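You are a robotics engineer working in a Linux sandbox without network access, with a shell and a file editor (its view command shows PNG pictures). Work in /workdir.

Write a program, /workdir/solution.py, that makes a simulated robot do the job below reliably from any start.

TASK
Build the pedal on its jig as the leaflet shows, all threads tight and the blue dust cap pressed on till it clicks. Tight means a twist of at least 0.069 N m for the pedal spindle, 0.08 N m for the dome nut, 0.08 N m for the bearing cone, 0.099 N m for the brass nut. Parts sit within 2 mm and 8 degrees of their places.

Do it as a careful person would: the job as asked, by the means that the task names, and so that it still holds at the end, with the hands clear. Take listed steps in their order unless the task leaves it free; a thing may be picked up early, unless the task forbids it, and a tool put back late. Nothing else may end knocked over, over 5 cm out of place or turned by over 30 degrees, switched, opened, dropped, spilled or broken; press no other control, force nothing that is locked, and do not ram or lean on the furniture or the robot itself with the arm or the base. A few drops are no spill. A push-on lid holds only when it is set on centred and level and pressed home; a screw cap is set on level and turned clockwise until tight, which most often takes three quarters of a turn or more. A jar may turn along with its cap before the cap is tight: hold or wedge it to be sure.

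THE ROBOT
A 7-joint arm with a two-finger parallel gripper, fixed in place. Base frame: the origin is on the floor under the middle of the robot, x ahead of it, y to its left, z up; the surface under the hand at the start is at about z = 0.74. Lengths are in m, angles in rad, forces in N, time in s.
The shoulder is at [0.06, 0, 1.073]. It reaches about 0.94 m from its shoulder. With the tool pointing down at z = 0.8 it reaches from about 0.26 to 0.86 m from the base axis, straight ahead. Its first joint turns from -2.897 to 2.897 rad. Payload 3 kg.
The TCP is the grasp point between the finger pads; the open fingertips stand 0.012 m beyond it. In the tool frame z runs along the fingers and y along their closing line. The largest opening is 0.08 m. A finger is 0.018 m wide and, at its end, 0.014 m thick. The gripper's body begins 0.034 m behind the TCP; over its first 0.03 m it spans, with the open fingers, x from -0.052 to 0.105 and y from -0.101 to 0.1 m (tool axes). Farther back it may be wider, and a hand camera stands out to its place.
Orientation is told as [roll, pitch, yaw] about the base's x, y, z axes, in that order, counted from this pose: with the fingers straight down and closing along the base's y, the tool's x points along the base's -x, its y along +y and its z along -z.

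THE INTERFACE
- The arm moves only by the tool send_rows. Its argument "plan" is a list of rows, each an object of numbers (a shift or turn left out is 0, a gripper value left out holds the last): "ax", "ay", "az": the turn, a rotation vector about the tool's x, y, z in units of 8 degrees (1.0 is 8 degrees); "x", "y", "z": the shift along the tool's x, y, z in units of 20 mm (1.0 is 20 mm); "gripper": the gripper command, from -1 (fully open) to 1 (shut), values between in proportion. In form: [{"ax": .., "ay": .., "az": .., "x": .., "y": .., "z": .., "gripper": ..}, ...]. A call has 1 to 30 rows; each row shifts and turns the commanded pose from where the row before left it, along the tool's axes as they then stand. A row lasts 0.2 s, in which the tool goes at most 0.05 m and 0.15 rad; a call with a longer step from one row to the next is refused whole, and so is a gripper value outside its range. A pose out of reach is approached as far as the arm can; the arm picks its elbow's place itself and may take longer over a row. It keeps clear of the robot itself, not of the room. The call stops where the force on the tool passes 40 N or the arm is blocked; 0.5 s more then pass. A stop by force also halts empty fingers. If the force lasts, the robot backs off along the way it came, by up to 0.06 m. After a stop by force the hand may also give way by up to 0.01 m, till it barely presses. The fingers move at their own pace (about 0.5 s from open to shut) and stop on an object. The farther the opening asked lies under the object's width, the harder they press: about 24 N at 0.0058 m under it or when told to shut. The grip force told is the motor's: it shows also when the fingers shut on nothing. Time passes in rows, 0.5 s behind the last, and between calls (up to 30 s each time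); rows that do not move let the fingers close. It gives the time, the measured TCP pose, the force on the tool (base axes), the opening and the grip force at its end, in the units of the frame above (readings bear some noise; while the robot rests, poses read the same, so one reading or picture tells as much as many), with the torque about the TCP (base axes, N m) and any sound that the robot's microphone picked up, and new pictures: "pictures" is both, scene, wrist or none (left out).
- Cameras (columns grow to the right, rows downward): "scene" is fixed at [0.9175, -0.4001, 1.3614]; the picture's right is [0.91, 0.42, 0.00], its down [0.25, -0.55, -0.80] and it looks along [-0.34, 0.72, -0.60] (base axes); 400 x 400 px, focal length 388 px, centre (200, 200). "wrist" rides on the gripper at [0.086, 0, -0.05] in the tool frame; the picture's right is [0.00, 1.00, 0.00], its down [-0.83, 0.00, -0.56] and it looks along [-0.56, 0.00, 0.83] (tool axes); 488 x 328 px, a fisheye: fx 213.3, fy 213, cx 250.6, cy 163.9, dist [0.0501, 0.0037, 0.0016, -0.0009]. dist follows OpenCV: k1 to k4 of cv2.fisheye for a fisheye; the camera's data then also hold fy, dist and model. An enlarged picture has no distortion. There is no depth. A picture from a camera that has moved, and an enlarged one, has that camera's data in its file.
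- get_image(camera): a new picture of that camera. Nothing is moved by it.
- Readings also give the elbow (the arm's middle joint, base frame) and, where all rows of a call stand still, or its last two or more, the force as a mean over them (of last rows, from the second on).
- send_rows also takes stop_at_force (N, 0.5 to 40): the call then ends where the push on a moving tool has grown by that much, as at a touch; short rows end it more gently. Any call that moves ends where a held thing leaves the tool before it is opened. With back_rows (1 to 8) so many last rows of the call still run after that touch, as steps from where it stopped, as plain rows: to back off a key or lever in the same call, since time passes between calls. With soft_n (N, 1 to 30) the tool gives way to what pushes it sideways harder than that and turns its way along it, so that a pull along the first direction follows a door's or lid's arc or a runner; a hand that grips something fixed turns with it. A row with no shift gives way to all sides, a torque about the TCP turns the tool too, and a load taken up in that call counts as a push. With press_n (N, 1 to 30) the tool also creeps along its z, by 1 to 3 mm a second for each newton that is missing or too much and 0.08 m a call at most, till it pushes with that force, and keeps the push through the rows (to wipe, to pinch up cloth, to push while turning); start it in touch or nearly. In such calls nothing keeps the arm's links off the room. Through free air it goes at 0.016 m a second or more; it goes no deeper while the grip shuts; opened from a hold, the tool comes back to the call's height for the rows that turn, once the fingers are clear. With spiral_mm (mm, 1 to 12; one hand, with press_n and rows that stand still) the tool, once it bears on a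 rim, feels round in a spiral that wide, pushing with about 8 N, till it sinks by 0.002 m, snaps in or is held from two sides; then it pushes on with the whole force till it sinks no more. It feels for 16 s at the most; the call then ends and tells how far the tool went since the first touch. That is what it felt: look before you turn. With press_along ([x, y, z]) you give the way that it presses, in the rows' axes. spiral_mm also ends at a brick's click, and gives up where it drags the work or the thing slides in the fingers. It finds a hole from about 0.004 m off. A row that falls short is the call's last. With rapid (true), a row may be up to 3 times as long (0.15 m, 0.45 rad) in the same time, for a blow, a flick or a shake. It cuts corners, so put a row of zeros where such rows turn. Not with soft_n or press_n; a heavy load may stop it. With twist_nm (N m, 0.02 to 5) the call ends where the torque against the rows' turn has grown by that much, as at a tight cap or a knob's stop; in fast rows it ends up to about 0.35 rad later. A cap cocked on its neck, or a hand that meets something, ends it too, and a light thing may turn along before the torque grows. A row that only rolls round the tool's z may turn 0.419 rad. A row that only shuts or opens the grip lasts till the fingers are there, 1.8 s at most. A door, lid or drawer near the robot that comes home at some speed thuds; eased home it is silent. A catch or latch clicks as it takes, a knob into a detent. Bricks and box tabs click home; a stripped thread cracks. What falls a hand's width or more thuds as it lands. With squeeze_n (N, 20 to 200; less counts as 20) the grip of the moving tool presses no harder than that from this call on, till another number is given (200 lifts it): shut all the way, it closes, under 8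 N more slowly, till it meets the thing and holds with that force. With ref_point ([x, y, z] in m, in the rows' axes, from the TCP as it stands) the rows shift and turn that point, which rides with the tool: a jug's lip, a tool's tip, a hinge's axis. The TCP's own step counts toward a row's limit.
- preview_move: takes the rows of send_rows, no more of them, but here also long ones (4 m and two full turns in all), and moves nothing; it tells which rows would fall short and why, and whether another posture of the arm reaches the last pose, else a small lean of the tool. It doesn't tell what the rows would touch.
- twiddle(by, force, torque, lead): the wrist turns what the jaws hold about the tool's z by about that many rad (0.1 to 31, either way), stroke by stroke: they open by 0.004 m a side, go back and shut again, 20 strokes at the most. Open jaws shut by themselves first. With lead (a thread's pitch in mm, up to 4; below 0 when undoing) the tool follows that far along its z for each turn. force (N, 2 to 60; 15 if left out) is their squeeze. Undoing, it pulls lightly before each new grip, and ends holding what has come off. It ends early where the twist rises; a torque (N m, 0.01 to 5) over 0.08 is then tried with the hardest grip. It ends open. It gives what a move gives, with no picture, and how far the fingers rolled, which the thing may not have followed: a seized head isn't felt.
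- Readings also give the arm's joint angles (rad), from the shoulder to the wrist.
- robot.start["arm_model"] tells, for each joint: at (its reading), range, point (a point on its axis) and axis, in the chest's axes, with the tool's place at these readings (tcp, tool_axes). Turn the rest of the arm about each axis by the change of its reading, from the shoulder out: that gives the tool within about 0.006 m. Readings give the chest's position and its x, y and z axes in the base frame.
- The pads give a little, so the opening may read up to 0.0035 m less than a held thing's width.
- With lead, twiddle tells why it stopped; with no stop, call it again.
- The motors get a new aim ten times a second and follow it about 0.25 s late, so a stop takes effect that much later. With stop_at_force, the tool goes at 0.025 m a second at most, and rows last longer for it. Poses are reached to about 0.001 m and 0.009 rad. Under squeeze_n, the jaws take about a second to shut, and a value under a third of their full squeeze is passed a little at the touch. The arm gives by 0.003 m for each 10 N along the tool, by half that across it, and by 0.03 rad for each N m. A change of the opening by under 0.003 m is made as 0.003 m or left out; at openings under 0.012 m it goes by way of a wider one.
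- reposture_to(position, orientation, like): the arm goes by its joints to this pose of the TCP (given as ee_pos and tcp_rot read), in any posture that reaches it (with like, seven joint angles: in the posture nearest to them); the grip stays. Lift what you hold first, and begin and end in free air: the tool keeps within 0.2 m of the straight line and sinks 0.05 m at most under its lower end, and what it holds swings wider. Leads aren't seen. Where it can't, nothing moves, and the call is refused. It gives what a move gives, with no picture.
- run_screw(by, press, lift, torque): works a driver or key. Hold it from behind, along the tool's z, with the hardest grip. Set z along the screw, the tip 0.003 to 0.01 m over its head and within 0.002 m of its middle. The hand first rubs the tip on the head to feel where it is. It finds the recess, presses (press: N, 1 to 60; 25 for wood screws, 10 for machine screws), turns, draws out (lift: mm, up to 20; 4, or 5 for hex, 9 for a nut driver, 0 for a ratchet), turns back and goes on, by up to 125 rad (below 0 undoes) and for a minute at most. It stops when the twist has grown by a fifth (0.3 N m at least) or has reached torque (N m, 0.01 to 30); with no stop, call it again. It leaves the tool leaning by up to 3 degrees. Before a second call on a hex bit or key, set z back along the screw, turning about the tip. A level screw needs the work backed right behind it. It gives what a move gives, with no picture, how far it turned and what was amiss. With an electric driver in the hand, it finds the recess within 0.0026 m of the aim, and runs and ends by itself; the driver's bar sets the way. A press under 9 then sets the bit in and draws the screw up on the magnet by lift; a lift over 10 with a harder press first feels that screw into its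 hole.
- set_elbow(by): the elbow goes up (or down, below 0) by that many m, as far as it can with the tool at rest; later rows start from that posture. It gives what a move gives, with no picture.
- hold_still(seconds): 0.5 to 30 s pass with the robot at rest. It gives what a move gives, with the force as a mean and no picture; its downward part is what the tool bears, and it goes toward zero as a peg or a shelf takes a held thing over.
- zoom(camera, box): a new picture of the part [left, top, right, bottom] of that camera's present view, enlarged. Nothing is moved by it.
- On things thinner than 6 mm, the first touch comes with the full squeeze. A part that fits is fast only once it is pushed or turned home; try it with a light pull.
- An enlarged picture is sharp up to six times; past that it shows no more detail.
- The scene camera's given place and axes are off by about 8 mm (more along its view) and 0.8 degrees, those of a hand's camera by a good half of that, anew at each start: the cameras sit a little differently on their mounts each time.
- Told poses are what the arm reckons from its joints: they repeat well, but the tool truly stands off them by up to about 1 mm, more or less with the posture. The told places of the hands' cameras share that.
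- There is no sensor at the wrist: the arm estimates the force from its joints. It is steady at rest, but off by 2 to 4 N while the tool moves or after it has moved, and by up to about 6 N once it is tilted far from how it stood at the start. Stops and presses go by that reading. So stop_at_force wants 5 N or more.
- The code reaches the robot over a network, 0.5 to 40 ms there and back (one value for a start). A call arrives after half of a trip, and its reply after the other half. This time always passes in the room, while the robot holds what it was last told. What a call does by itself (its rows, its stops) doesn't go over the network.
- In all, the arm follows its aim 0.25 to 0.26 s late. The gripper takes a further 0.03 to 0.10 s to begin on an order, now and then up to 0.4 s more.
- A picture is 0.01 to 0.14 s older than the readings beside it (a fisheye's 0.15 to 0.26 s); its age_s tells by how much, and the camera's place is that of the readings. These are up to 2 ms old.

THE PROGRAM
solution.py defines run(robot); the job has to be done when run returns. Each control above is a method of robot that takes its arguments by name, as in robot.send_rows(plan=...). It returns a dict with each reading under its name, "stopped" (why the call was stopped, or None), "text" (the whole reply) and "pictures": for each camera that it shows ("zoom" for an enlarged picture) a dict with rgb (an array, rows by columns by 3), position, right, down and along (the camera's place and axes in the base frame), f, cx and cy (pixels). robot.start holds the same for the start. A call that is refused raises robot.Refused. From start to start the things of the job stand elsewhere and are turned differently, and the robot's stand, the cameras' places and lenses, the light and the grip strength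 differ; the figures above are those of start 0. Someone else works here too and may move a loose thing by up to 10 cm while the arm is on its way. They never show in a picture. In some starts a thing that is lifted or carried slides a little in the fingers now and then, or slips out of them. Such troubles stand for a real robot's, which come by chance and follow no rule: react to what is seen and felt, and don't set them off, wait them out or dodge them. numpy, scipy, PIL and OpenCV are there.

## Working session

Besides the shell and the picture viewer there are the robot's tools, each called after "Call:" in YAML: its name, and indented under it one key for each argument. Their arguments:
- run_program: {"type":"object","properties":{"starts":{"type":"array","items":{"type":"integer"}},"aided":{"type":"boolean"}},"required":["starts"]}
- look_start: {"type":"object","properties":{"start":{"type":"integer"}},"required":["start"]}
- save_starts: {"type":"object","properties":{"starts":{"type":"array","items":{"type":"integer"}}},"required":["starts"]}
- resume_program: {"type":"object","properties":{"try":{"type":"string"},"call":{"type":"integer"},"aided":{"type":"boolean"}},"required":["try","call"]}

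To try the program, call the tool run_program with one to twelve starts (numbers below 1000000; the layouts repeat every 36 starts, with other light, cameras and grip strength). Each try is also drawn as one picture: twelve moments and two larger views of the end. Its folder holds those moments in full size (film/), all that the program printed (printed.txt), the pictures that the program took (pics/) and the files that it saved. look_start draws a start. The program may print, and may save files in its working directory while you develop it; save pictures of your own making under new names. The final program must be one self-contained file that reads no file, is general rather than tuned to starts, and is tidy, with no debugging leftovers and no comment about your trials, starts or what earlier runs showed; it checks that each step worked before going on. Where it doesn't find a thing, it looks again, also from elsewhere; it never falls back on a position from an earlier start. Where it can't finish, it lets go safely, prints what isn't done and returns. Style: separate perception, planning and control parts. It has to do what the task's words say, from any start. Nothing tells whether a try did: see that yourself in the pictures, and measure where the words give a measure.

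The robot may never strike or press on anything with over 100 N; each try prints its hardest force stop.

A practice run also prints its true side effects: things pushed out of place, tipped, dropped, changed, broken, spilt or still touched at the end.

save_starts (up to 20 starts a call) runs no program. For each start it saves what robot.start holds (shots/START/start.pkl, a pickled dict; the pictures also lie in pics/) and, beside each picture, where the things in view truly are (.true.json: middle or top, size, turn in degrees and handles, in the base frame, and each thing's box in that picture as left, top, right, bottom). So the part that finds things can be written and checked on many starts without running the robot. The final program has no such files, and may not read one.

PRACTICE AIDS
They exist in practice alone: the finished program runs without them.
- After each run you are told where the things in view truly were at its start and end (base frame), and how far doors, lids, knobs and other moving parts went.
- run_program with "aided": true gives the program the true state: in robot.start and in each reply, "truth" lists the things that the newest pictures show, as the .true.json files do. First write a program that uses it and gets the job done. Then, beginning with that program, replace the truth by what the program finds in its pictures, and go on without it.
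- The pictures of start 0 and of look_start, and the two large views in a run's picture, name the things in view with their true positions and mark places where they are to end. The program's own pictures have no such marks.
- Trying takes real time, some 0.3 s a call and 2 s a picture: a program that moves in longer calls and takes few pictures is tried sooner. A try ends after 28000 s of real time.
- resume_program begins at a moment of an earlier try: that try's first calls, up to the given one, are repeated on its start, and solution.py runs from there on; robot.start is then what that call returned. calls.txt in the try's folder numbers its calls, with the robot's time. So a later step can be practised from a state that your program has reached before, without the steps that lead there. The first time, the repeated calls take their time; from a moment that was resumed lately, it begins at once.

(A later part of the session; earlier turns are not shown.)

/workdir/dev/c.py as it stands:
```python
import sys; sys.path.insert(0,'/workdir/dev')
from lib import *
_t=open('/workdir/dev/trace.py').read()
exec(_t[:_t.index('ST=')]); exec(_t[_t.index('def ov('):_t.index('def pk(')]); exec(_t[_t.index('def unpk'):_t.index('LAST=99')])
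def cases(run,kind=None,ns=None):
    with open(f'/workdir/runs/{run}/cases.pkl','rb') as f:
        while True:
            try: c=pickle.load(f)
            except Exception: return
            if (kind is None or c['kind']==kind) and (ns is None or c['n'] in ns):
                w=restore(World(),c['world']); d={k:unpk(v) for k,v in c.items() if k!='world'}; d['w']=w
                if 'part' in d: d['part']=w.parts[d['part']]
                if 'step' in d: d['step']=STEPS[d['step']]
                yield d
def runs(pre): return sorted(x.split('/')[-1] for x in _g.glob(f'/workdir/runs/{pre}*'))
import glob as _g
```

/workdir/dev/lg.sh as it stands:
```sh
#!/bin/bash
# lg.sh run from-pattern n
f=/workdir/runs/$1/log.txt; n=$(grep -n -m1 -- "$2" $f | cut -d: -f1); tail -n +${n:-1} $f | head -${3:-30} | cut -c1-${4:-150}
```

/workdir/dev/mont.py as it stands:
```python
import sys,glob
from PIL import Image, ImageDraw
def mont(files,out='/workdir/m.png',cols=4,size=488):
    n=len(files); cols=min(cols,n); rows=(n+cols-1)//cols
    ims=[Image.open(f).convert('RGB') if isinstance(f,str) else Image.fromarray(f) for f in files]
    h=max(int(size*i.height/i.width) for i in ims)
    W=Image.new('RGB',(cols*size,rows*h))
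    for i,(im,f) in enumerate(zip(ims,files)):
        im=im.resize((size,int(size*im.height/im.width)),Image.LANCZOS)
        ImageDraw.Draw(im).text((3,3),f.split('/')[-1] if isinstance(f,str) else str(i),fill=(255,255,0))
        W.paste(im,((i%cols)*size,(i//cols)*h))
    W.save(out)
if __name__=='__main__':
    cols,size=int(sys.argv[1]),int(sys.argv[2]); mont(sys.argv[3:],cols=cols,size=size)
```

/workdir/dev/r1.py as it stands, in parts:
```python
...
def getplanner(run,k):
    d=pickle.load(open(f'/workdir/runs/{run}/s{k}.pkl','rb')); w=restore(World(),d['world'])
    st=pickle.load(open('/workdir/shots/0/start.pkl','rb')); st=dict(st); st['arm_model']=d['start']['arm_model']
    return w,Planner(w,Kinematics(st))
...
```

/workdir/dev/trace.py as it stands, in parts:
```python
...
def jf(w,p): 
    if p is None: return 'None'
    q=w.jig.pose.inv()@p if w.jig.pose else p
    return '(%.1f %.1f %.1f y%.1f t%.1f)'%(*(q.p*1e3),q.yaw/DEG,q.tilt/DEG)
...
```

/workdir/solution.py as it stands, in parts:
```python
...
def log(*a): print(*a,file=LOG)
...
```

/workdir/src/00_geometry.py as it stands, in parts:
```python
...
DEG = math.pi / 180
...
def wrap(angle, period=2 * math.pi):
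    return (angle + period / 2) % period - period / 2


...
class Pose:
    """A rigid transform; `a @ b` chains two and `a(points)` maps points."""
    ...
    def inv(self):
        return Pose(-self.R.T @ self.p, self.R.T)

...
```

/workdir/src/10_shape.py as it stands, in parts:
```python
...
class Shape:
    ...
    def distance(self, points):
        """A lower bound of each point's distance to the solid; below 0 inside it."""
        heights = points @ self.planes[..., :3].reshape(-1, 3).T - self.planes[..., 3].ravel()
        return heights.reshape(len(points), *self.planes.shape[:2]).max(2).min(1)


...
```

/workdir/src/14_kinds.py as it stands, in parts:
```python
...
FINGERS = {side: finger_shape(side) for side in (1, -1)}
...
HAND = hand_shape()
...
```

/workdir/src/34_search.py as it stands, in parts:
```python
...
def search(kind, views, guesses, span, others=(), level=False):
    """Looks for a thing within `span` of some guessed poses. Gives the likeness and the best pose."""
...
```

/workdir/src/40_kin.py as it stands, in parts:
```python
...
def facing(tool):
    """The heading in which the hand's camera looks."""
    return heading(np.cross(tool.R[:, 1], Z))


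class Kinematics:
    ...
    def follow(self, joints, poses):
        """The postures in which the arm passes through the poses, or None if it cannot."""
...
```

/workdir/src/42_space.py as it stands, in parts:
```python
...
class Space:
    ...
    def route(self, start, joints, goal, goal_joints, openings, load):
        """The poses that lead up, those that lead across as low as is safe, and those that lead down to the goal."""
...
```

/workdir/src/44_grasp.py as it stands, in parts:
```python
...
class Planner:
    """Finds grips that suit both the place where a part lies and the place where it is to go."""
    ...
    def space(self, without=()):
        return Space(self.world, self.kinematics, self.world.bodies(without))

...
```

```bash
cd /workdir; dev/lg.sh 038_start194 'STEP 3' 34 150 | grep -v "align\|conf\|took"; cd dev; R=../runs/038_start194; python3 mont.py 3 500 $R/o053* $R/o054* $R/o055* $R/o059* $R/o061* $R/o063*
```

```text
 608 365 == STEP 3 rod plate real 828 cpu 79
 614 368  look #41 rod plate s0.85 flat (-279.7 94.2 0.0 y86.1 t0.1) moved 0.7 0.4s
 614 368  plan fitting rod plate c0.6 w66 pad[0 8] pick f176 l0 o76 > f90 l0 z60 o76 0.2s
 638 384  hold #43 s0.77 d [-0.15  0.09 -0.19] [-0.9 -0.1 -0. ] o65.9
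 638 384  seat #44 s0.91 (0.2 0.1 159.0 y-0.0 t0.0) was (0.1 -0.1 159.0 y-0.0 t0.0)
 650 388  release (0.8 -0.2 60.3 y179.8 t0.4)
 663 398  line #45 rod plate s0.77 (0.7 -0.1 60.3 y-0.2 t0.0) exp 60.3 0.7s
 663 398 == STEP 4 barrel real 891 cpu 83
 666 401  look #46 barrel s0.69 flat (-129.8 26.5 10.0 y-28.9 t0.2) moved 0.6 0.3s
 666 401  plan fitting barrel c1.6 w17 pad[0 4] pick f119 l0 o27 > f-180 l0 z70 o27 0.9s
 689 418  hold #48 s0.92 d [ 0.43 -0.02 -0.05] [-0.4  0.4  0. ] o16.5
 689 418  seat #49 s0.88 (0.0 -0.1 163.3 y-0.0 t0.0) was (0.1 -0.1 163.3 y-0.0 t0.0)
 700 422  release (-0.1 0.4 69.9 y-90.2 t0.2)
 711 430  line #50 barrel s0.73 (-0.0 0.4 67.4 y-0.0 t0.0) exp 67.4 0.4s
 711 430 == STEP 5 block real 952 cpu 86
 715 433  look #51 block s0.76 flat (292.5 -183.9 -0.1 y-13.8 t0.3) moved 1.3 0.9s
 715 433  plan fitting block c0.5 w25 pad[0 4] pick f166 l0 o35 > f179 l0 z72 o35 0.2s
 732 446  hold #53 s0.76 d [-0.8   0.1   0.83] [-0.1  0.2 -0.4] o24.8
 732 446  seat #54 s0.74 (30.1 -0.5 146.1 y-0.5 t0.0) was (30.7 -0.3 146.1 y-0.2 t0.0)
 745 453  release (30.0 0.4 72.2 y-0.2 t0.1)
 754 461  seat #0 s0.67 (30.1 0.6 146.1 y0.8 t0.0) was (30.1 -0.5 146.1 y-0.5 t0.0)
 754 461  line #55 block s0.73 (30.9 0.7 67.2 y0.0 t0.7) exp 67.2 0.6s
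```

View /workdir/m.png

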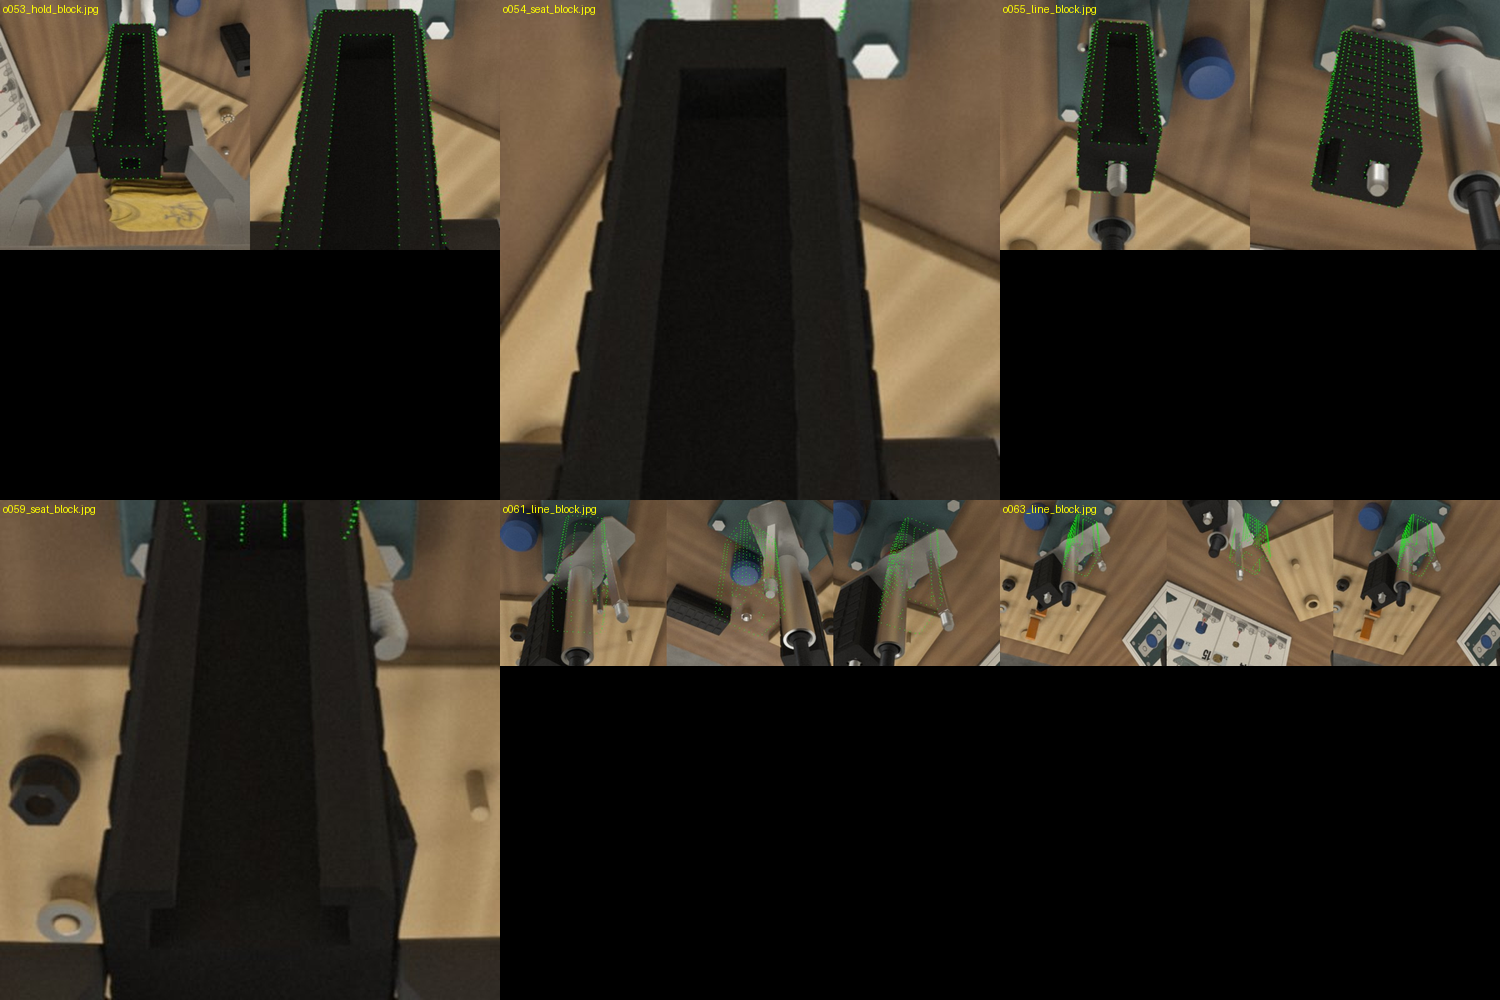

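```bash
cd /workdir/dev; sed -n 459,484p ../runs/038_start194/calls.txt | tr '\n' ';'; R=../runs/038_start194; python3 mont.py 3 500 $R/o056* $R/o057* $R/o058*; cat > w2.py <<'EOF'
from r1 import *
np.set_printoptions(precision=3,suppress=True,linewidth=200)
run='038_start194'
w0,pl0=getplanner(run,6); K=pl0.kinematics
cs={c['n']:c for c in cases(run,None,{55,56,57,58})}
for n,c in cs.items():
    for v in c['views']: print(n,jf(c['w'],v.tool),'f%d'%(wrap(facing(v.tool)-w0.jig.pose.yaw)/DEG),v.joints)
def clear(w,tool,o,load,only):
    sp=np.vstack([p.pose(p.shape.skin) for p in only]); r=[]
    for sh,P in [(HAND,tool),(FINGERS[1],tool@Pose(o/2*Y)),(FINGERS[-1],tool@Pose(-o/2*Y))]+([(load[0],tool@load[1])] if load else []):
        r.append(sh.distance(P.inv()(sp)).min()*1e3)
    return np.round(r)
def show(w,a,qa,b,qb,o,load):
    pl=Planner(w,K); sp=pl.space(); up,ac,dn=sp.route(a,qa,b,qb,[o],load); ps=K.follow(qa,up+ac+dn)
    print(len(up),len(ac),len(dn),None if not ps else np.abs(ps[-1]-qb).max())
    for t in up+ac+dn: print('  ',jf(w,t),clear(w,t,o,load,w.built))
a,b=cs[55]['views'][-1],cs[56]['views'][0]
show(cs[56]['w'],a.tool,a.joints,b.tool,b.joints,0.08,None)
vs=cs[57]['views']
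for a,b in zip(vs,vs[1:]): show(cs[56]['w'],a.tool,a.joints,b.tool,b.joints,0.08,None)
a,b=vs[-1],cs[58]['views'][0]
show(cs[58]['w'],a.tool,a.joints,b.tool,b.joints,0.025,(cs[58]['part'].shape,cs[58]['hold']))
EOF
OMP_NUM_THREADS=1 python3 w2.py
```

```text
459 753.2 s send_rows;460 754.2 s hold_still;461 754.2 s zoom;462 757.1 s send_rows;463 758.1 s hold_still;464 758.1 s zoom;465 762.2 s send_rows;466 763.2 s hold_still;467 763.3 s zoom;468 767.6 s send_rows;469 768.6 s hold_still;470 768.6 s zoom;471 769.7 s send_rows;472 770.7 s hold_still;473 771.4 s send_rows;474 772.4 s hold_still;475 773.2 s send_rows;476 775.3 s send_rows;477 776.3 s hold_still;478 777.2 s send_rows;479 778.5 s send_rows;480 783.8 s send_rows;481 784.8 s hold_still;482 784.8 s zoom;483 784.8 s zoom;484 786.0 s send_rows;55 (43.7 1.5 176.8 y4.9 t179.7) f-175 [ 0.311  0.529  0.082  1.731 -0.049  0.881 -2.03 ]
55 (35.7 -9.1 212.3 y-75.1 t179.7) f104 [ 0.496  0.443 -0.12   1.775  0.065  0.923 -0.698]
56 (-55.8 -130.2 104.7 y-75.1 t179.7) f104 [ 0.595  0.288 -0.124  2.37   0.077  0.482 -0.639]
57 (-55.8 -130.2 104.7 y-75.1 t179.7) f104 [ 0.595  0.288 -0.124  2.37   0.077  0.482 -0.639]
57 (-48.2 -118.9 104.0 y5.0 t179.7) f-174 [ 0.321  0.318  0.126  2.323 -0.087  0.501 -1.929]
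57 (-58.4 -120.2 91.7 y-77.4 t180.0) f102 [ 0.55   0.339 -0.072  2.334  0.054  0.473 -0.571]
58 (-32.8 1.0 219.3 y-178.9 t179.9) f1 [ 0.702  0.403 -0.23   1.826  0.113  0.925  1.185]
58 (-32.8 1.0 219.3 y-178.9 t179.9) f1 [ 0.702  0.403 -0.23   1.826  0.113  0.925  1.185]
0 6 0 0.027941289357283905
   (20.5 -29.3 194.3 y-75.1 t179.7) [66. 24. 36.]
   (5.2 -49.5 176.4 y-75.1 t179.7) [48. 39. 28.]
   (-10.1 -69.7 158.5 y-75.1 t179.7) [36. 52. 33.]
   (-25.3 -89.9 140.5 y-75.1 t179.7) [25. 64. 48.]
   (-40.6 -110.0 122.6 y-75.1 t179.7) [38. 79. 63.]
   (-55.8 -130.2 104.7 y-75.1 t179.7) [56. 96. 78.]
2 11 5 0.09178642324573505
   (-55.8 -130.2 134.0 y-75.1 t179.7) [56. 95. 79.]
   (-55.8 -130.2 134.0 y-75.1 t179.7) [56. 95. 79.]
   (-55.1 -129.2 134.0 y-67.8 t179.7) [45. 90. 66.]
   (-54.5 -128.2 134.0 y-60.5 t179.7) [33. 88. 60.]
   (-53.8 -127.1 134.0 y-53.2 t179.8) [32. 95. 54.]
   (-53.1 -126.1 134.0 y-46.0 t179.8) [ 24. 104.  46.]
   (-52.4 -125.1 134.0 y-38.7 t179.8) [ 26. 112.  48.]
   (-51.7 -124.0 134.0 y-31.4 t179.8) [ 22. 117.  48.]
   (-51.0 -123.0 134.0 y-24.1 t179.8) [ 22. 122.  51.]
   (-50.3 -122.0 134.0 y-16.8 t179.8) [ 22. 124.  51.]
   (-49.6 -120.9 134.0 y-9.5 t179.7) [ 22. 125.  48.]
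   (-48.9 -119.9 134.0 y-2.3 t179.7) [ 17. 124.  43.]
   (-48.2 -118.9 134.0 y5.0 t179.7) [ 22. 117.  45.]
   (-48.2 -118.9 134.0 y5.0 t179.7) [ 22. 117.  45.]
   (-48.2 -118.9 134.0 y5.0 t179.7) [ 22. 117.  45.]
   (-48.2 -118.9 124.0 y5.0 t179.7) [ 13. 120.  42.]
   (-48.2 -118.9 114.0 y5.0 t179.7) [ 13. 123.  37.]
   (-48.2 -118.9 104.0 y5.0 t179.7) [ 13. 126.  32.]
2 11 6 0.02685579548867123
   (-48.2 -118.9 131.7 y5.0 t179.7) [ 20. 117.  45.]
   (-48.2 -118.9 131.7 y5.0 t179.7) [ 20. 117.  45.]
   (-49.1 -119.0 131.7 y-2.5 t179.7) [ 17. 124.  41.]
   (-50.1 -119.1 131.7 y-10.0 t179.8) [ 20. 124.  45.]
   (-51.0 -119.3 131.7 y-17.5 t179.8) [ 20. 122.  48.]
   (-51.9 -119.4 131.7 y-25.0 t179.8) [ 20. 119.  47.]
   (-52.8 -119.5 131.7 y-32.5 t179.9) [ 20. 114.  43.]
   (-53.7 -119.6 131.7 y-40.0 t179.9) [ 21. 108.  45.]
   (-54.7 -119.7 131.7 y-47.4 t179.9) [ 21. 100.  41.]
   (-55.6 -119.9 131.7 y-54.9 t179.9) [29. 91. 50.]
   (-56.5 -120.0 131.7 y-62.4 t180.0) [29. 83. 55.]
   (-57.4 -120.1 131.7 y-69.9 t180.0) [41. 85. 61.]
   (-58.4 -120.2 131.7 y-77.4 t180.0) [51. 88. 74.]
   (-58.4 -120.2 131.7 y-77.4 t180.0) [51. 88. 74.]
   (-58.4 -120.2 131.7 y-77.4 t180.0) [51. 88. 74.]
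   (-58.4 -120.2 121.7 y-77.4 t180.0) [51. 89. 74.]
   (-58.4 -120.2 111.7 y-77.4 t180.0) [51. 89. 73.]
   (-58.4 -120.2 101.7 y-77.4 t180.0) [51. 89. 72.]
   (-58.4 -120.2 91.7 y-77.4 t180.0) [51. 89. 72.]
6 14 3 0.003634025683550507
   (-58.4 -120.2 117.7 y-77.4 t180.0) [51. 82. 75. 77.]
   (-58.4 -120.2 143.7 y-77.4 t180.0) [54. 83. 78. 77.]
   (-58.3 -120.2 169.7 y-77.4 t180.0) [56. 89. 79. 77.]
   (-58.3 -120.2 195.7 y-77.4 t180.0) [77. 90. 79. 77.]
   (-58.3 -120.2 221.7 y-77.4 t180.0) [93. 90. 79. 85.]
   (-58.3 -120.2 221.7 y-77.4 t180.0) [93. 90. 79. 85.]
   (-56.5 -111.6 221.7 y-84.7 t180.0) [93. 90. 82. 80.]
   (-54.7 -102.9 221.7 y-91.9 t180.0) [93. 86. 86. 82.]
   (-52.9 -94.3 221.7 y-99.2 t180.0) [93. 85. 85. 79.]
   (-51.0 -85.6 221.7 y-106.4 t180.0) [93. 76. 76. 70.]
   (-49.2 -76.9 221.7 y-113.7 t180.0) [93. 67. 67. 60.]
   (-47.4 -68.3 221.7 y-120.9 t180.0) [93. 64. 64. 49.]
   (-45.6 -59.6 221.7 y-128.2 t180.0) [93. 63. 63. 38.]
   (-43.7 -51.0 221.7 y-135.4 t180.0) [93. 55. 55. 30.]
   (-41.9 -42.3 221.7 y-142.6 t179.9) [93. 48. 48. 21.]
   (-40.1 -33.6 221.7 y-149.9 t179.9) [93. 47. 47. 14.]
   (-38.2 -25.0 221.7 y-157.1 t179.9) [93. 47. 47. 12.]
   (-36.4 -16.3 221.7 y-164.4 t179.9) [93. 47. 47. 12.]
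   (-34.6 -7.7 221.7 y-171.6 t179.9) [93. 47. 47. 12.]
   (-32.8 1.0 221.7 y-178.9 t179.9) [93. 47. 47. 12.]
   (-32.8 1.0 221.7 y-178.9 t179.9) [93. 47. 47. 12.]
   (-32.8 1.0 221.7 y-178.9 t179.9) [93. 47. 47. 12.]
   (-32.8 1.0 219.3 y-178.9 t179.9) [91. 45. 45.  9.]
```

View /workdir/m.png

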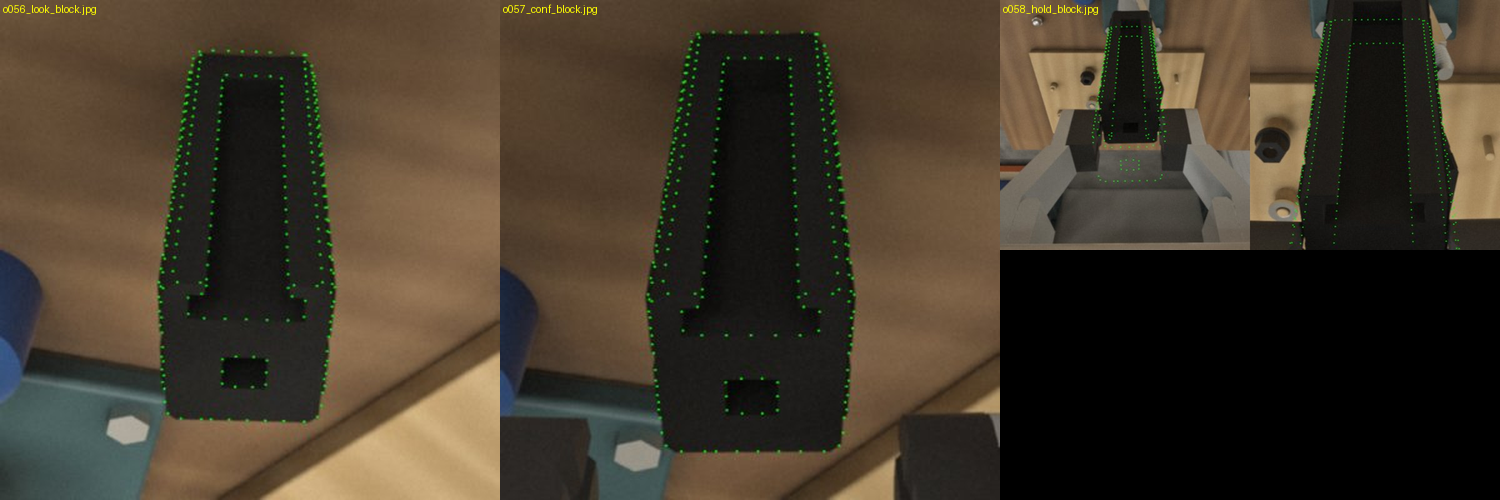

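```bash
cd /workdir; grep -n "^FAINT\|LIKELY, \|^LIKELY\|^SURE" src/*.py; python3 - <<'EOF'
import glob,re
for f in sorted(glob.glob('/workdir/runs/03[1-8]*/log.txt')):
    step=''
    for l in open(f):
        if 'look #' in l: step=l.split('look #')[1].split(' s0')[0]
        m=re.search(r'hold #(\d+) s([\d.]+) d \[(.*?)\] \[(.*?)\]',l)
        if m:
            d=list(map(float,m[3].split())); r=list(map(float,m[4].split()))
            if max(map(abs,d))>2 or abs(r[1])>8: print(f.split('/')[3],step,l.strip()[:90])
        if 'slipped' in l: print(f.split('/')[3],l.strip()[:80])
EOF
tail -22 runs/038_start194/log.txt | grep -v align | cut -c1-150
```

```text
src/34_search.py:3:FAINT, LIKELY, SURE, CLEAR = 0.18, 0.3, 0.42, 0.52
032_start77 41 seal 602 356  hold #43 s0.82 d [-2.26 -0.03  2.88] [0.1 2.  0.1] o27.0
032_start77 160 reflector 1274 904  hold #168 s0.89 d [ 1.84  0.06 -2.77] [ 0.2 -6.2 -0.2] o3.4
032_start86 137 100 TROUBLE the dome nut slipped out of the jaws o0.0 F18.8
032_start91 576 353 TROUBLE the reflector slipped out of the jaws o3.5 F17.2
033_start109 49 reflector 660 398  hold #51 s0.92 d [ 2.14  0.18 -1.67] [-0.1 -1.9 -0.6] o15.4
033_start115 695 413 TROUBLE the rod plate slipped out of the jaws o0.0 F22.7
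033_start120 2 block 98  71  hold #4 s0.72 d [-1.9   0.02  2.12] [ 0.1 -0.1  0. ] o24.3
033_start78 51 block 701 414  hold #53 s0.82 d [-3.5  -0.17  3.62] [ 0.   0.5 -0.1] o24.8
033_start81 2 block 86  70  hold #4 s0.87 d [-2.12  0.06  2.3 ] [-0.   0.9  0. ] o27.6
033_start81 35 barrel 525 310  hold #37 s0.94 d [ 0.18 -0.03  2.16] [-0.3 -0.4 -0. ] o16.1
038_start182 4 reflector 98  77  hold #6 s0.92 d [ 3.36 -0.02 -3.57] [-1.1 -1.6 -0. ] o3.1
038_start185 62 block 802 482  hold #64 s0.76 d [ 4.79 -0.05  1.24] [-0.4 -0.8  0.4] o25.2
038_start190 596 366 TROUBLE the block slipped out of the jaws o0.0 F30.8
038_start190 56 block 713 457  hold #58 s0.78 d [-2.02 -0.    4.59] [-0.1  0.1 -0.6] o24.2
038_start194 1667 1058 TROUBLE the block slipped out of the jaws o0.0 F19.2
1675 1065  line #139 block s0.06 (-28.7 -0.3 67.2 y-177.6 t1.2) exp 67.2 0.7s
1680 1068  seat #0 s0.16 (-30.0 0.0 146.1 y180.0 t0.0) was (-30.0 0.0 146.1 y180.0 t0.0)
1680 1068  line #140 block s0.06 (-29.3 0.5 67.3 y-178.5 t0.8) exp 67.2 0.8s
1692 1091 survey #141 18.1s cap (38.0 -59.9 -0.1 y44.9 t2.4); block (-106.9 -103.3 9.9 y-119.8 t89.5); dome nut (40.2 -116.0 -1.4 y-151.0 t8.9); dome 
1717 1094  look #142 block s0.79 FREE (-107.1 -104.5 11.0 y-117.4 t90.0) moved 1.4 0.7s
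1721 1097  look #143 block s0.73 flat (-107.4 -104.0 10.2 y-70.2 t90.0) moved 0.8 1.7s
1721 1097  plan fitting block NONE 0.1s
1721 1097  plan fitting block NONE 0.0s
1721 1097  plan fitting block NONE 0.0s
1725 1100  look #144 block s0.75 flat (-107.5 -104.9 11.0 y-59.9 t90.0) moved 1.1 0.9s
1725 1100  plan transfer block c18.6 w25 pad[0 4] pick f178 l0 o35 > f129 l0 z11 o35 0.8s
1732 1103  conf #145 s0.81 alone 0.77/244 flat (-107.7 -104.4 10.4 y-68.4 t90.1) d [ 0.2  0.3 -0.7]
1743 1112  took o25.9/25.4 F24 off [-0.6  0.  -0.3]
1748 1115  hold #146 s0.79 d [-0.18  0.03 -0.17] [ 0.4  0.1 -0.3] o25.4
1754 1120  release (-62.6 -113.2 12.3 y-97.1 t90.3)
1760 1125  look #147 block s0.24 FREE (-26.2 -154.1 70.1 y142.1 t166.0) moved 30.5 0.8s
1766 1128  look #148 block s0.11 FREE (-90.0 -133.3 17.6 y127.4 t90.0) moved 20.1 1.7s
1772 1131  look #149 block s0.12 FREE (-81.0 -129.3 12.5 y103.0 t90.0) moved 23.2 2.9s
1772 1131 TROUBLE the block is not where it was o79.9 F0.2
1781 1133 END real 2485 cpu 424 rss 445
```

```bash
cd /workdir; for r in 196 195; do grep -n -B4 -A2 "N *)\|40 N\|passed" runs/038_start$r/log.txt | grep -v "rose to" | head -12 | cut -c1-230; done; echo; grep -n -A16 "plan sweep" runs/038_start182/log.txt | cut -c1-200 | head -30; echo; dev/lg.sh 038_start186 'STEP 1 ' 30 170 | grep -v "align\|seat #"
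```

```text
18- 146 120  took o10.3/11.0 F26 off [-0.   0.   0.4]
19- 151 123  hold #9 s0.76 d [ 0.14 -0.02  0.11] [-0.1  1.   0.1] o10.3
20- 156 128  align 5 [ 0.3  0.5 -1. ] 0.2deg
21- 158 129  release (80.3 -179.8 0.9 y-158.9 t0.2)
22: 159 130   * send_rows z13.4 F [0.1, -0.8, 1.9] o21.2 stopped in row 1: the force on the tool passed its limit at 40 N (the readings are from after the stop); the c
23- 163 134  look #10 dome nut s0.81 flat (80.3 -179.8 0.0 y-159.1 t0.2) moved 0.0 0.2s
24- 163 134 awkward []
47- 300 191  line #20 spindle s0.70 (-0.0 -0.1 35.7 y-0.0 t0.1) exp 35.6 0.2s
48- 308 193   * twiddle z134.0 F [1.1, 0.7, -1.2] o19.0 fingers rolled: 1.92 | strokes: 2
49- 319 195   * twiddle z134.9 F [0.8, 2.1, -0.7] o19.0 fingers rolled: 1.92 | strokes: 2
50- 329 197   * twiddle z134.6 F [0.4, 0.1, -1.5] o19.0 fingers rolled: 1.92 | strokes: 2
51: 333 199   * twiddle z135.2 F [1.1, 1.0, -1.6] o10.6 stopped: the force on the tool passed its limit at 40 N (the readings are from after the stop); the commanded  | fingers rolled: 0.0 | strokes: 0
52- 341 201   * twiddle z134.5 F [-0.6, -0.8, -1.1] o18.5 fingers rolled: 1.92 | strokes: 2

11:  67  63  plan sweep dome nut c11.5 w4 pad[5 8] pick f93 l0 o14 > f165 l0 z11 o12 13.1s
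12-  83  66  conf #5 s0.83 alone 0.85/116 flat (159.8 -18.5 9.8 y2.7 t0.2) d [0.1 0.3 0.2]
13-  87  70  align 4 [-0.   0.5  1.1] 0.2deg
14-  93  74  took o3.1/3.7 F22 off [ 0.5 -0.  -0.1]
15-  98  77  hold #6 s0.92 d [ 3.36 -0.02 -3.57] [-1.1 -1.6 -0. ] o3.1
16- 104  81  hold #7 s0.93 d [-0.27 -0.05  0.27] [0.3 0.1 0.1] o3.1
17- 108  85  align 4 [-0.1  0.   1.3] 0.3deg
18- 111  86  lower short 3.7 [-1.0, -1.0, 7.1] [ 0.4   0.92 -0.09  1.34  0.05  0.9  -0.52]
19- 114  90  hold #8 s0.93 d [ 0.06 -0.03  0.28] [-0.6  1.9  0.1] o3.1
20- 121  98  align 8 [ 0.  -0.1  1. ] 0.3deg
21- 123  99   * send_rows z86.1 F [-0.4, -0.5, 0.9] o3.4 stopped in row 7: TOUCH
22- 123  99  lower short 16.9 [-0.4, -0.5, 0.9] [ 0.39  0.87 -0.08  1.39  0.05  0.87 -0.53]
23- 126 103  hold #9 s0.95 d [-0.14  0.    0.25] [-0.   0.9  0.1] o3.4
24- 135 113  align 10 [ 0.2 -0.1  0. ] 0.9deg
25- 138 114  lower short 3.0 [-1.9, -0.5, 7.0] [ 0.38  0.88 -0.07  1.43  0.05  0.79 -0.53]
26- 141 118  hold #10 s0.91 d [-0.03  0.01  0.2 ] [-0.2  1.4  0.1] o3.4
27- 151 130  align 12 [ 0.1 -0.1  0.1] 0.4deg
--
41: 183 151  plan sweep dome nut c9.8 w4 pad[-5  8] pick f91 l0 o14 > f-4 l0 z11 o12 8.6s
42- 196 154  conf #15 s0.81 alone 0.60/116 flat (217.7 -15.9 9.6 y1.1 t0.1) d [ 0.1 -0.2  0.2]
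43- 199 158  align 4 [-0.2  0.2 -0.3] 0.4deg
44- 205 162  took o3.4/3.7 F21 off [0.2 0.  0.7]
45- 211 165  hold #16 s0.96 d [-0.17  0.03 -0.09] [ 0.2  0.1 -0. ] o3.4
46- 220 175  align 10 [ 0.1 -0.2 -1. ] 1.0deg
47- 231 182  hold #17 s0.97 d [ 0.18 -0.05 -0.02] [-0.2 -1.   0.3] o3.4
48- 235 186  align 4 [-0.   0.3  0.4] 0.5deg
49- 237 187  release (217.4 -16.0 10.3 y-178.8 t0.5)
50- 244 192  look #18 dome nut s0.79 flat (9.5 -40.0 5.5 y152.4 t90.0) moved 13.5 0.4s
51- 244 192  plan transfer dome nut c24.7 w13 pad[4 8] pick f-88 l-5 o19 > f135 l-5 z6 o23 1.1s
52- 258 197  conf #19 s0.66 alone 0.16/22 flat (9.5 -40.4 6.1 y-64.1 t90.0) d [-0.3 -0.3  0.5]

 525 278 == STEP 1 seal real 709 cpu 73
 530 281  look #31 seal s0.90 flat (-303.2 -137.7 23.8 y-4.9 t0.0) moved 0.4 0.3s
 530 281  plan fitting seal c10.2 w28 pad[-5  8] pick f134 l-55 o38 > f-180 l-55 z57 o34 1.7s
 536 284  conf #32 s0.71 alone 0.61/183 flat (-303.2 -138.1 24.1 y-135.0 t0.1) d [-0.3 -0.3  0.4]
 543 290  took o27.6/28.2 F21 off [-0.   0.  -0.3]
 548 294  hold #33 s0.89 d [ 0.62 -0.05 -0.79] [0.  6.7 0. ] o27.6
 548 294 TROUBLE the seal does not go onto its place o27.6 F20.8
 555 297  hold #35 s0.90 d [ 0.06  0.01 -0.16] [0.1 0.3 0.1] o27.6
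 559 300  lower short 1.8 [0.4, -1.7, 4.0] [ 0.86  0.57  0.34  2.23 -1.28  1.1  -0.4 ]
 559 300  release (-302.8 -138.5 25.9 y-74.8 t0.5)
 562 302 == STEP 1 seal real 752 cpu 77
 567 305  look #36 seal s0.85 flat (-303.4 -138.5 23.8 y-10.4 t0.1) moved 0.5 0.3s
 567 305  plan fitting seal c10.2 w28 pad[-5  8] pick f135 l-55 o38 > f-180 l-55 z57 o34 1.7s
 573 308  conf #37 s0.84 alone 0.74/182 flat (-303.5 -138.9 24.2 y-135.1 t0.2) d [-0.3 -0.2  0.4]
 580 314  took o27.6/28.2 F17 off [-0.9  0.  -0.1]
 586 318  hold #38 s0.89 d [ 0.86  0.02 -0.69] [-0.   6.8 -0.1] o27.6
 586 318 TROUBLE the seal does not go onto its place o27.6 F17.5
 592 321  hold #40 s0.90 d [ 0.04  0.01 -0.09] [0.  0.3 0. ] o27.6
 597 324  release (-303.7 -139.0 25.3 y-74.9 t0.3)
 600 326 == STEP 1 seal real 798 cpu 80
 605 329  look #41 seal s0.85 flat (-303.7 -138.7 23.8 y-74.9 t0.1) moved 0.3 0.3s
 605 329  plan fitting seal c10.2 w28 pad[-5  8] pick f135 l-55 o38 > f-180 l-55 z57 o34 1.7s
 612 332  conf #42 s0.82 alone 0.72/181 flat (-303.8 -139.2 24.2 y-135.0 t0.2) d [-0.3 -0.3  0.4]
```

```bash
cd /workdir; sed -n 27,40p runs/038_start182/log.txt | cut -c1-130; dev/lg.sh 038_start186 'conf #42' 22 150 | grep -v "align\|seat #"; grep -h "plan fitting seal\|line #.* seal" runs/038*/log.txt runs/033*/log.txt | cut -c1-110 | grep -v NONE; cd dev; R=../runs/038_start182; python3 mont.py 3 400 $R/o006* $R/o008* $R/o010* ../runs/038_start186/o033* ../runs/038_start186/o038* ../runs/038_start194/o147*
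```

```text
 151 130  align 12 [ 0.1 -0.1  0.1] 0.4deg
 154 131  lower short 2.9 [-1.4, -1.8, 5.2] [ 0.37  0.88 -0.06  1.43  0.06  0.79 -0.54]
 161 135  hold #11 s0.96 d [-0.15  0.01  0.24] [ 0.3  1.5 -0.2] o3.4
 165 139  align 4 [-0.2  0.1 -0. ] 0.3deg
 167 140   * send_rows z62.7 F [-0.1, -1.1, 1.8] o3.4 stopped in row 9: TOUCH
 167 140  lower short 2.3 [-0.1, -1.1, 1.8] [ 0.77  0.5   0.29  2.2  -0.24  0.46 -0.87]
 167 140  release (-318.6 -141.3 2.9 y75.7 t2.8)
 175 145  look #12 dome nut s0.80 flat (27.2 0.9 10.1 y104.6 t0.2) moved 0.4 0.4s
 175 145  plan transfer dome nut NONE 0.3s
 175 145  plan transfer dome nut NONE 0.2s
 175 145  plan transfer dome nut NONE 0.3s
 175 145  plan transfer dome nut NONE 0.2s
 179 148  look #13 reflector s0.64 FREE (210.9 -11.3 3.6 y-5.5 t0.8) moved 10.1 0.3s
 183 151  look #14 reflector s0.81 flat (217.5 -15.9 9.4 y1.1 t0.1) moved 0.9 0.8s
 612 332  conf #42 s0.82 alone 0.72/181 flat (-303.8 -139.2 24.2 y-135.0 t0.2) d [-0.3 -0.3  0.4]
 621 341  took o27.3/28.2 F21 off [0.2 0.  0.2]
 627 345  hold #43 s0.88 d [-0.33  0.02 -0.06] [-0.4  7.4 -0.5] o27.3
 627 345 TROUBLE there is no way for the arm o27.3 F20.1
 633 348  hold #45 s0.91 d [-0.05  0.02 -0.03] [-0.1  0.3 -0.1] o27.3
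 640 353  release (-303.5 -138.8 25.4 y-75.0 t0.7)
 642 355 == STEP 1 seal real 853 cpu 83
 648 358  look #46 seal s0.87 flat (-303.9 -138.8 23.8 y-75.0 t0.1) moved 0.3 0.3s
 648 358  plan fitting seal c10.2 w28 pad[-5  8] pick f-104 l-55 o38 > f-180 l-55 z57 o34 1.7s
 660 364  conf #47 s0.87 alone 0.80/181 flat (-303.9 -138.8 24.2 y-15.0 t0.1) d [ 0.  -0.   0.4]
 669 372  took o27.6/28.2 F21 off [ 0.   0.  -0.6]
 675 376  hold #48 s0.87 d [ 1.08 -0.   -0.4 ] [ 0.  7. -0.] o27.6
 675 376 TROUBLE the seal does not go onto its place o27.6 F20.9
 681 379  hold #50 s0.88 d [-0.09  0.01  0.02] [0.1 0.4 0.1] o27.6
 686 382  lower short 1.4 [-0.4, -2.3, 4.1] [ 1.16  0.54  0.04  2.24 -1.15  0.96 -0.44]
 686 382  release (-303.7 -138.9 25.6 y-75.0 t0.2)
 355 192  plan fitting seal c10.0 w28 pad[-4  8] pick f-164 l-50 o38 > f-180 l-50 z58 o34 2.3s
 399 219  line #23 seal s0.80 (-0.2 0.4 55.3 y0.0 t0.1) exp 55.7 0.3s
 517 320  plan fitting seal c9.3 w28 pad[-5  8] pick f-105 l-60 o38 > f-180 l-60 z57 o38 3.3s
 588 364  line #39 seal s0.86 (-0.1 0.4 55.7 y0.0 t0.1) exp 55.7 0.3s
 598 352  plan fitting seal c10.2 w28 pad[-4  8] pick f-150 l-50 o38 > f0 l-50 z58 o34 1.6s
 663 393  line #46 seal s0.75 (0.3 -0.3 55.7 y-0.0 t0.1) exp 55.7 0.3s
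 518 294  plan fitting seal c9.4 w28 pad[-5  8] pick f-119 l-60 o38 > f-180 l-60 z56 o34 3.9s
 587 338  line #39 seal s0.84 (-0.4 -0.2 55.7 y-0.0 t0.0) exp 55.7 0.3s
 530 281  plan fitting seal c10.2 w28 pad[-5  8] pick f134 l-55 o38 > f-180 l-55 z57 o34 1.7s
 567 305  plan fitting seal c10.2 w28 pad[-5  8] pick f135 l-55 o38 > f-180 l-55 z57 o34 1.7s
 605 329  plan fitting seal c10.2 w28 pad[-5  8] pick f135 l-55 o38 > f-180 l-55 z57 o34 1.7s
 648 358  plan fitting seal c10.2 w28 pad[-5  8] pick f-104 l-55 o38 > f-180 l-55 z57 o34 1.7s
 694 387  plan fitting seal c10.2 w28 pad[-5  8] pick f-104 l-55 o38 > f-180 l-55 z57 o34 1.8s
 739 416  plan fitting seal c10.2 w28 pad[-5  8] pick f135 l-55 o38 > f-180 l-55 z57 o34 1.7s
 781 444  plan fitting seal c9.4 w28 pad[-5  8] pick f-104 l-60 o38 > f-180 l-60 z56 o34 2.1s
 836 482  line #67 seal s0.88 (0.6 0.3 55.7 y0.0 t0.1) exp 55.7 0.3s
1216 799  plan fitting seal c10.3 w28 pad[-4  8] pick f-45 l-50 o38 > f0 l-50 z57 o34 3.0s
1272 836  line #108 seal s0.81 (0.1 0.0 55.2 y-0.0 t0.3) exp 55.7 0.3s
 387 225  plan fitting seal c9.8 w28 pad[-4  8] pick f-165 l-50 o38 > f-149 l-50 z58 o34 2.0s
 430 252  line #28 seal s0.87 (0.0 0.1 55.7 y-0.2 t0.1) exp 55.7 0.3s
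 500 291  plan fitting seal c10.0 w28 pad[-4  8] pick f-179 l-50 o38 > f-180 l-50 z58 o34 2.5s
 564 336  line #35 seal s0.90 (-0.6 -0.0 55.7 y-0.0 t0.0) exp 55.7 0.3s
 374 213  plan fitting seal c10.6 w28 pad[-4  8] pick f-44 l-50 o38 > f-120 l-50 z58 o34 5.8s
 444 251  line #26 seal s0.76 (-0.2 -0.0 55.7 y0.0 t0.0) exp 55.7 0.3s
 355 210  plan fitting seal c10.0 w28 pad[-4  8] pick f-165 l-50 o38 > f-180 l-50 z58 o34 2.3s
 403 242  line #24 seal s0.80 (-0.2 -0.3 55.7 y0.0 t0.1) exp 55.7 0.3s
 312 169  plan fitting seal c10.2 w28 pad[-4  8] pick f-135 l-50 o38 > f149 l-50 z58 o34 2.3s
 359 198  line #21 seal s0.88 (-0.0 0.3 55.7 y-0.0 t0.0) exp 55.7 0.3s
 321 173  plan fitting seal c10.7 w28 pad[-4  8] pick f-105 l-65 o34 > f-180 l-65 z56 o38 4.0s
 370 203  line #20 seal s0.76 (0.3 0.1 55.7 y0.1 t0.1) exp 55.7 0.4s
 442 285  plan fitting seal c10.0 w28 pad[-4  8] pick f179 l-50 o38 > f-180 l-50 z58 o34 2.3s
 575 378  line #42 seal s0.84 (0.5 0.1 55.7 y0.0 t0.1) exp 55.7 0.3s
 431 257  plan fitting seal c10.2 w28 pad[-4  8] pick f-30 l-50 o38 > f-180 l-50 z58 o34 4.5s
 492 293  line #30 seal s0.77 (0.2 0.4 55.7 y0.1 t0.1) exp 55.7 0.3s
 640 362  plan fitting seal c10.2 w28 pad[-4  8] pick f-149 l-50 o38 > f0 l-50 z58 o34 1.7s
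 691 396  line #46 seal s0.89 (0.1 -0.1 55.7 y0.0 t0.1) exp 55.7 0.4s
 556 328  plan fitting seal c10.0 w28 pad[-4  8] pick f-29 l-50 o38 > f0 l-50 z58 o34 3.2s
 614 362  line #41 seal s0.89 (0.2 -0.2 55.7 y-0.0 t0.1) exp 55.7 0.3s
 355 197  plan fitting seal c10.0 w28 pad[-4  8] pick f179 l-50 o38 > f-180 l-50 z58 o34 2.5s
 400 226  line #25 seal s0.87 (0.4 0.0 55.7 y-0.0 t0.0) exp 55.7 0.4s
 339 167  plan fitting seal c10.0 w28 pad[-4  8] pick f179 l-50 o38 > f-180 l-50 z58 o34 2.9s
 381 194  line #21 seal s0.93 (-0.2 0.1 55.7 y0.0 t0.1) exp 55.7 0.3s
 244 135  plan fitting seal c10.2 w28 pad[-4  8] pick f-165 l-50 o38 > f149 l-50 z58 o34 2.1s
 291 167  line #15 seal s0.91 (0.4 -0.0 55.7 y0.1 t0.1) exp 55.7 0.3s
 375 199  plan fitting seal c10.0 w28 pad[-4  8] pick f179 l-50 o38 > f-180 l-50 z58 o34 1.7s
 419 229  plan fitting seal c10.0 w28 pad[-4  8] pick f179 l-50 o38 > f-180 l-50 z58 o34 1.7s
 466 260  line #29 seal s0.89 (-0.2 0.3 55.7 y0.0 t0.1) exp 55.7 0.3s
 503 275  plan fitting seal c10.0 w28 pad[-4  8] pick f165 l-50 o38 > f-180 l-50 z58 o34 2.4s
 550 306  line #33 seal s0.81 (-0.3 -0.3 55.7 y0.0 t0.1) exp 55.7 0.3s
 350 197  plan fitting seal c10.0 w28 pad[-4  8] pick f179 l-50 o38 > f-180 l-50 z58 o34 2.3s
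 399 227  line #24 seal s0.89 (0.3 0.0 55.7 y0.0 t0.0) exp 55.7 0.3s
 518 306  plan fitting seal c10.0 w28 pad[-4  8] pick f-179 l-50 o38 > f-180 l-50 z58 o34 2.0s
 561 335  line #37 seal s0.87 (-0.1 -0.1 55.7 y-0.0 t0.1) exp 55.7 0.3s
```

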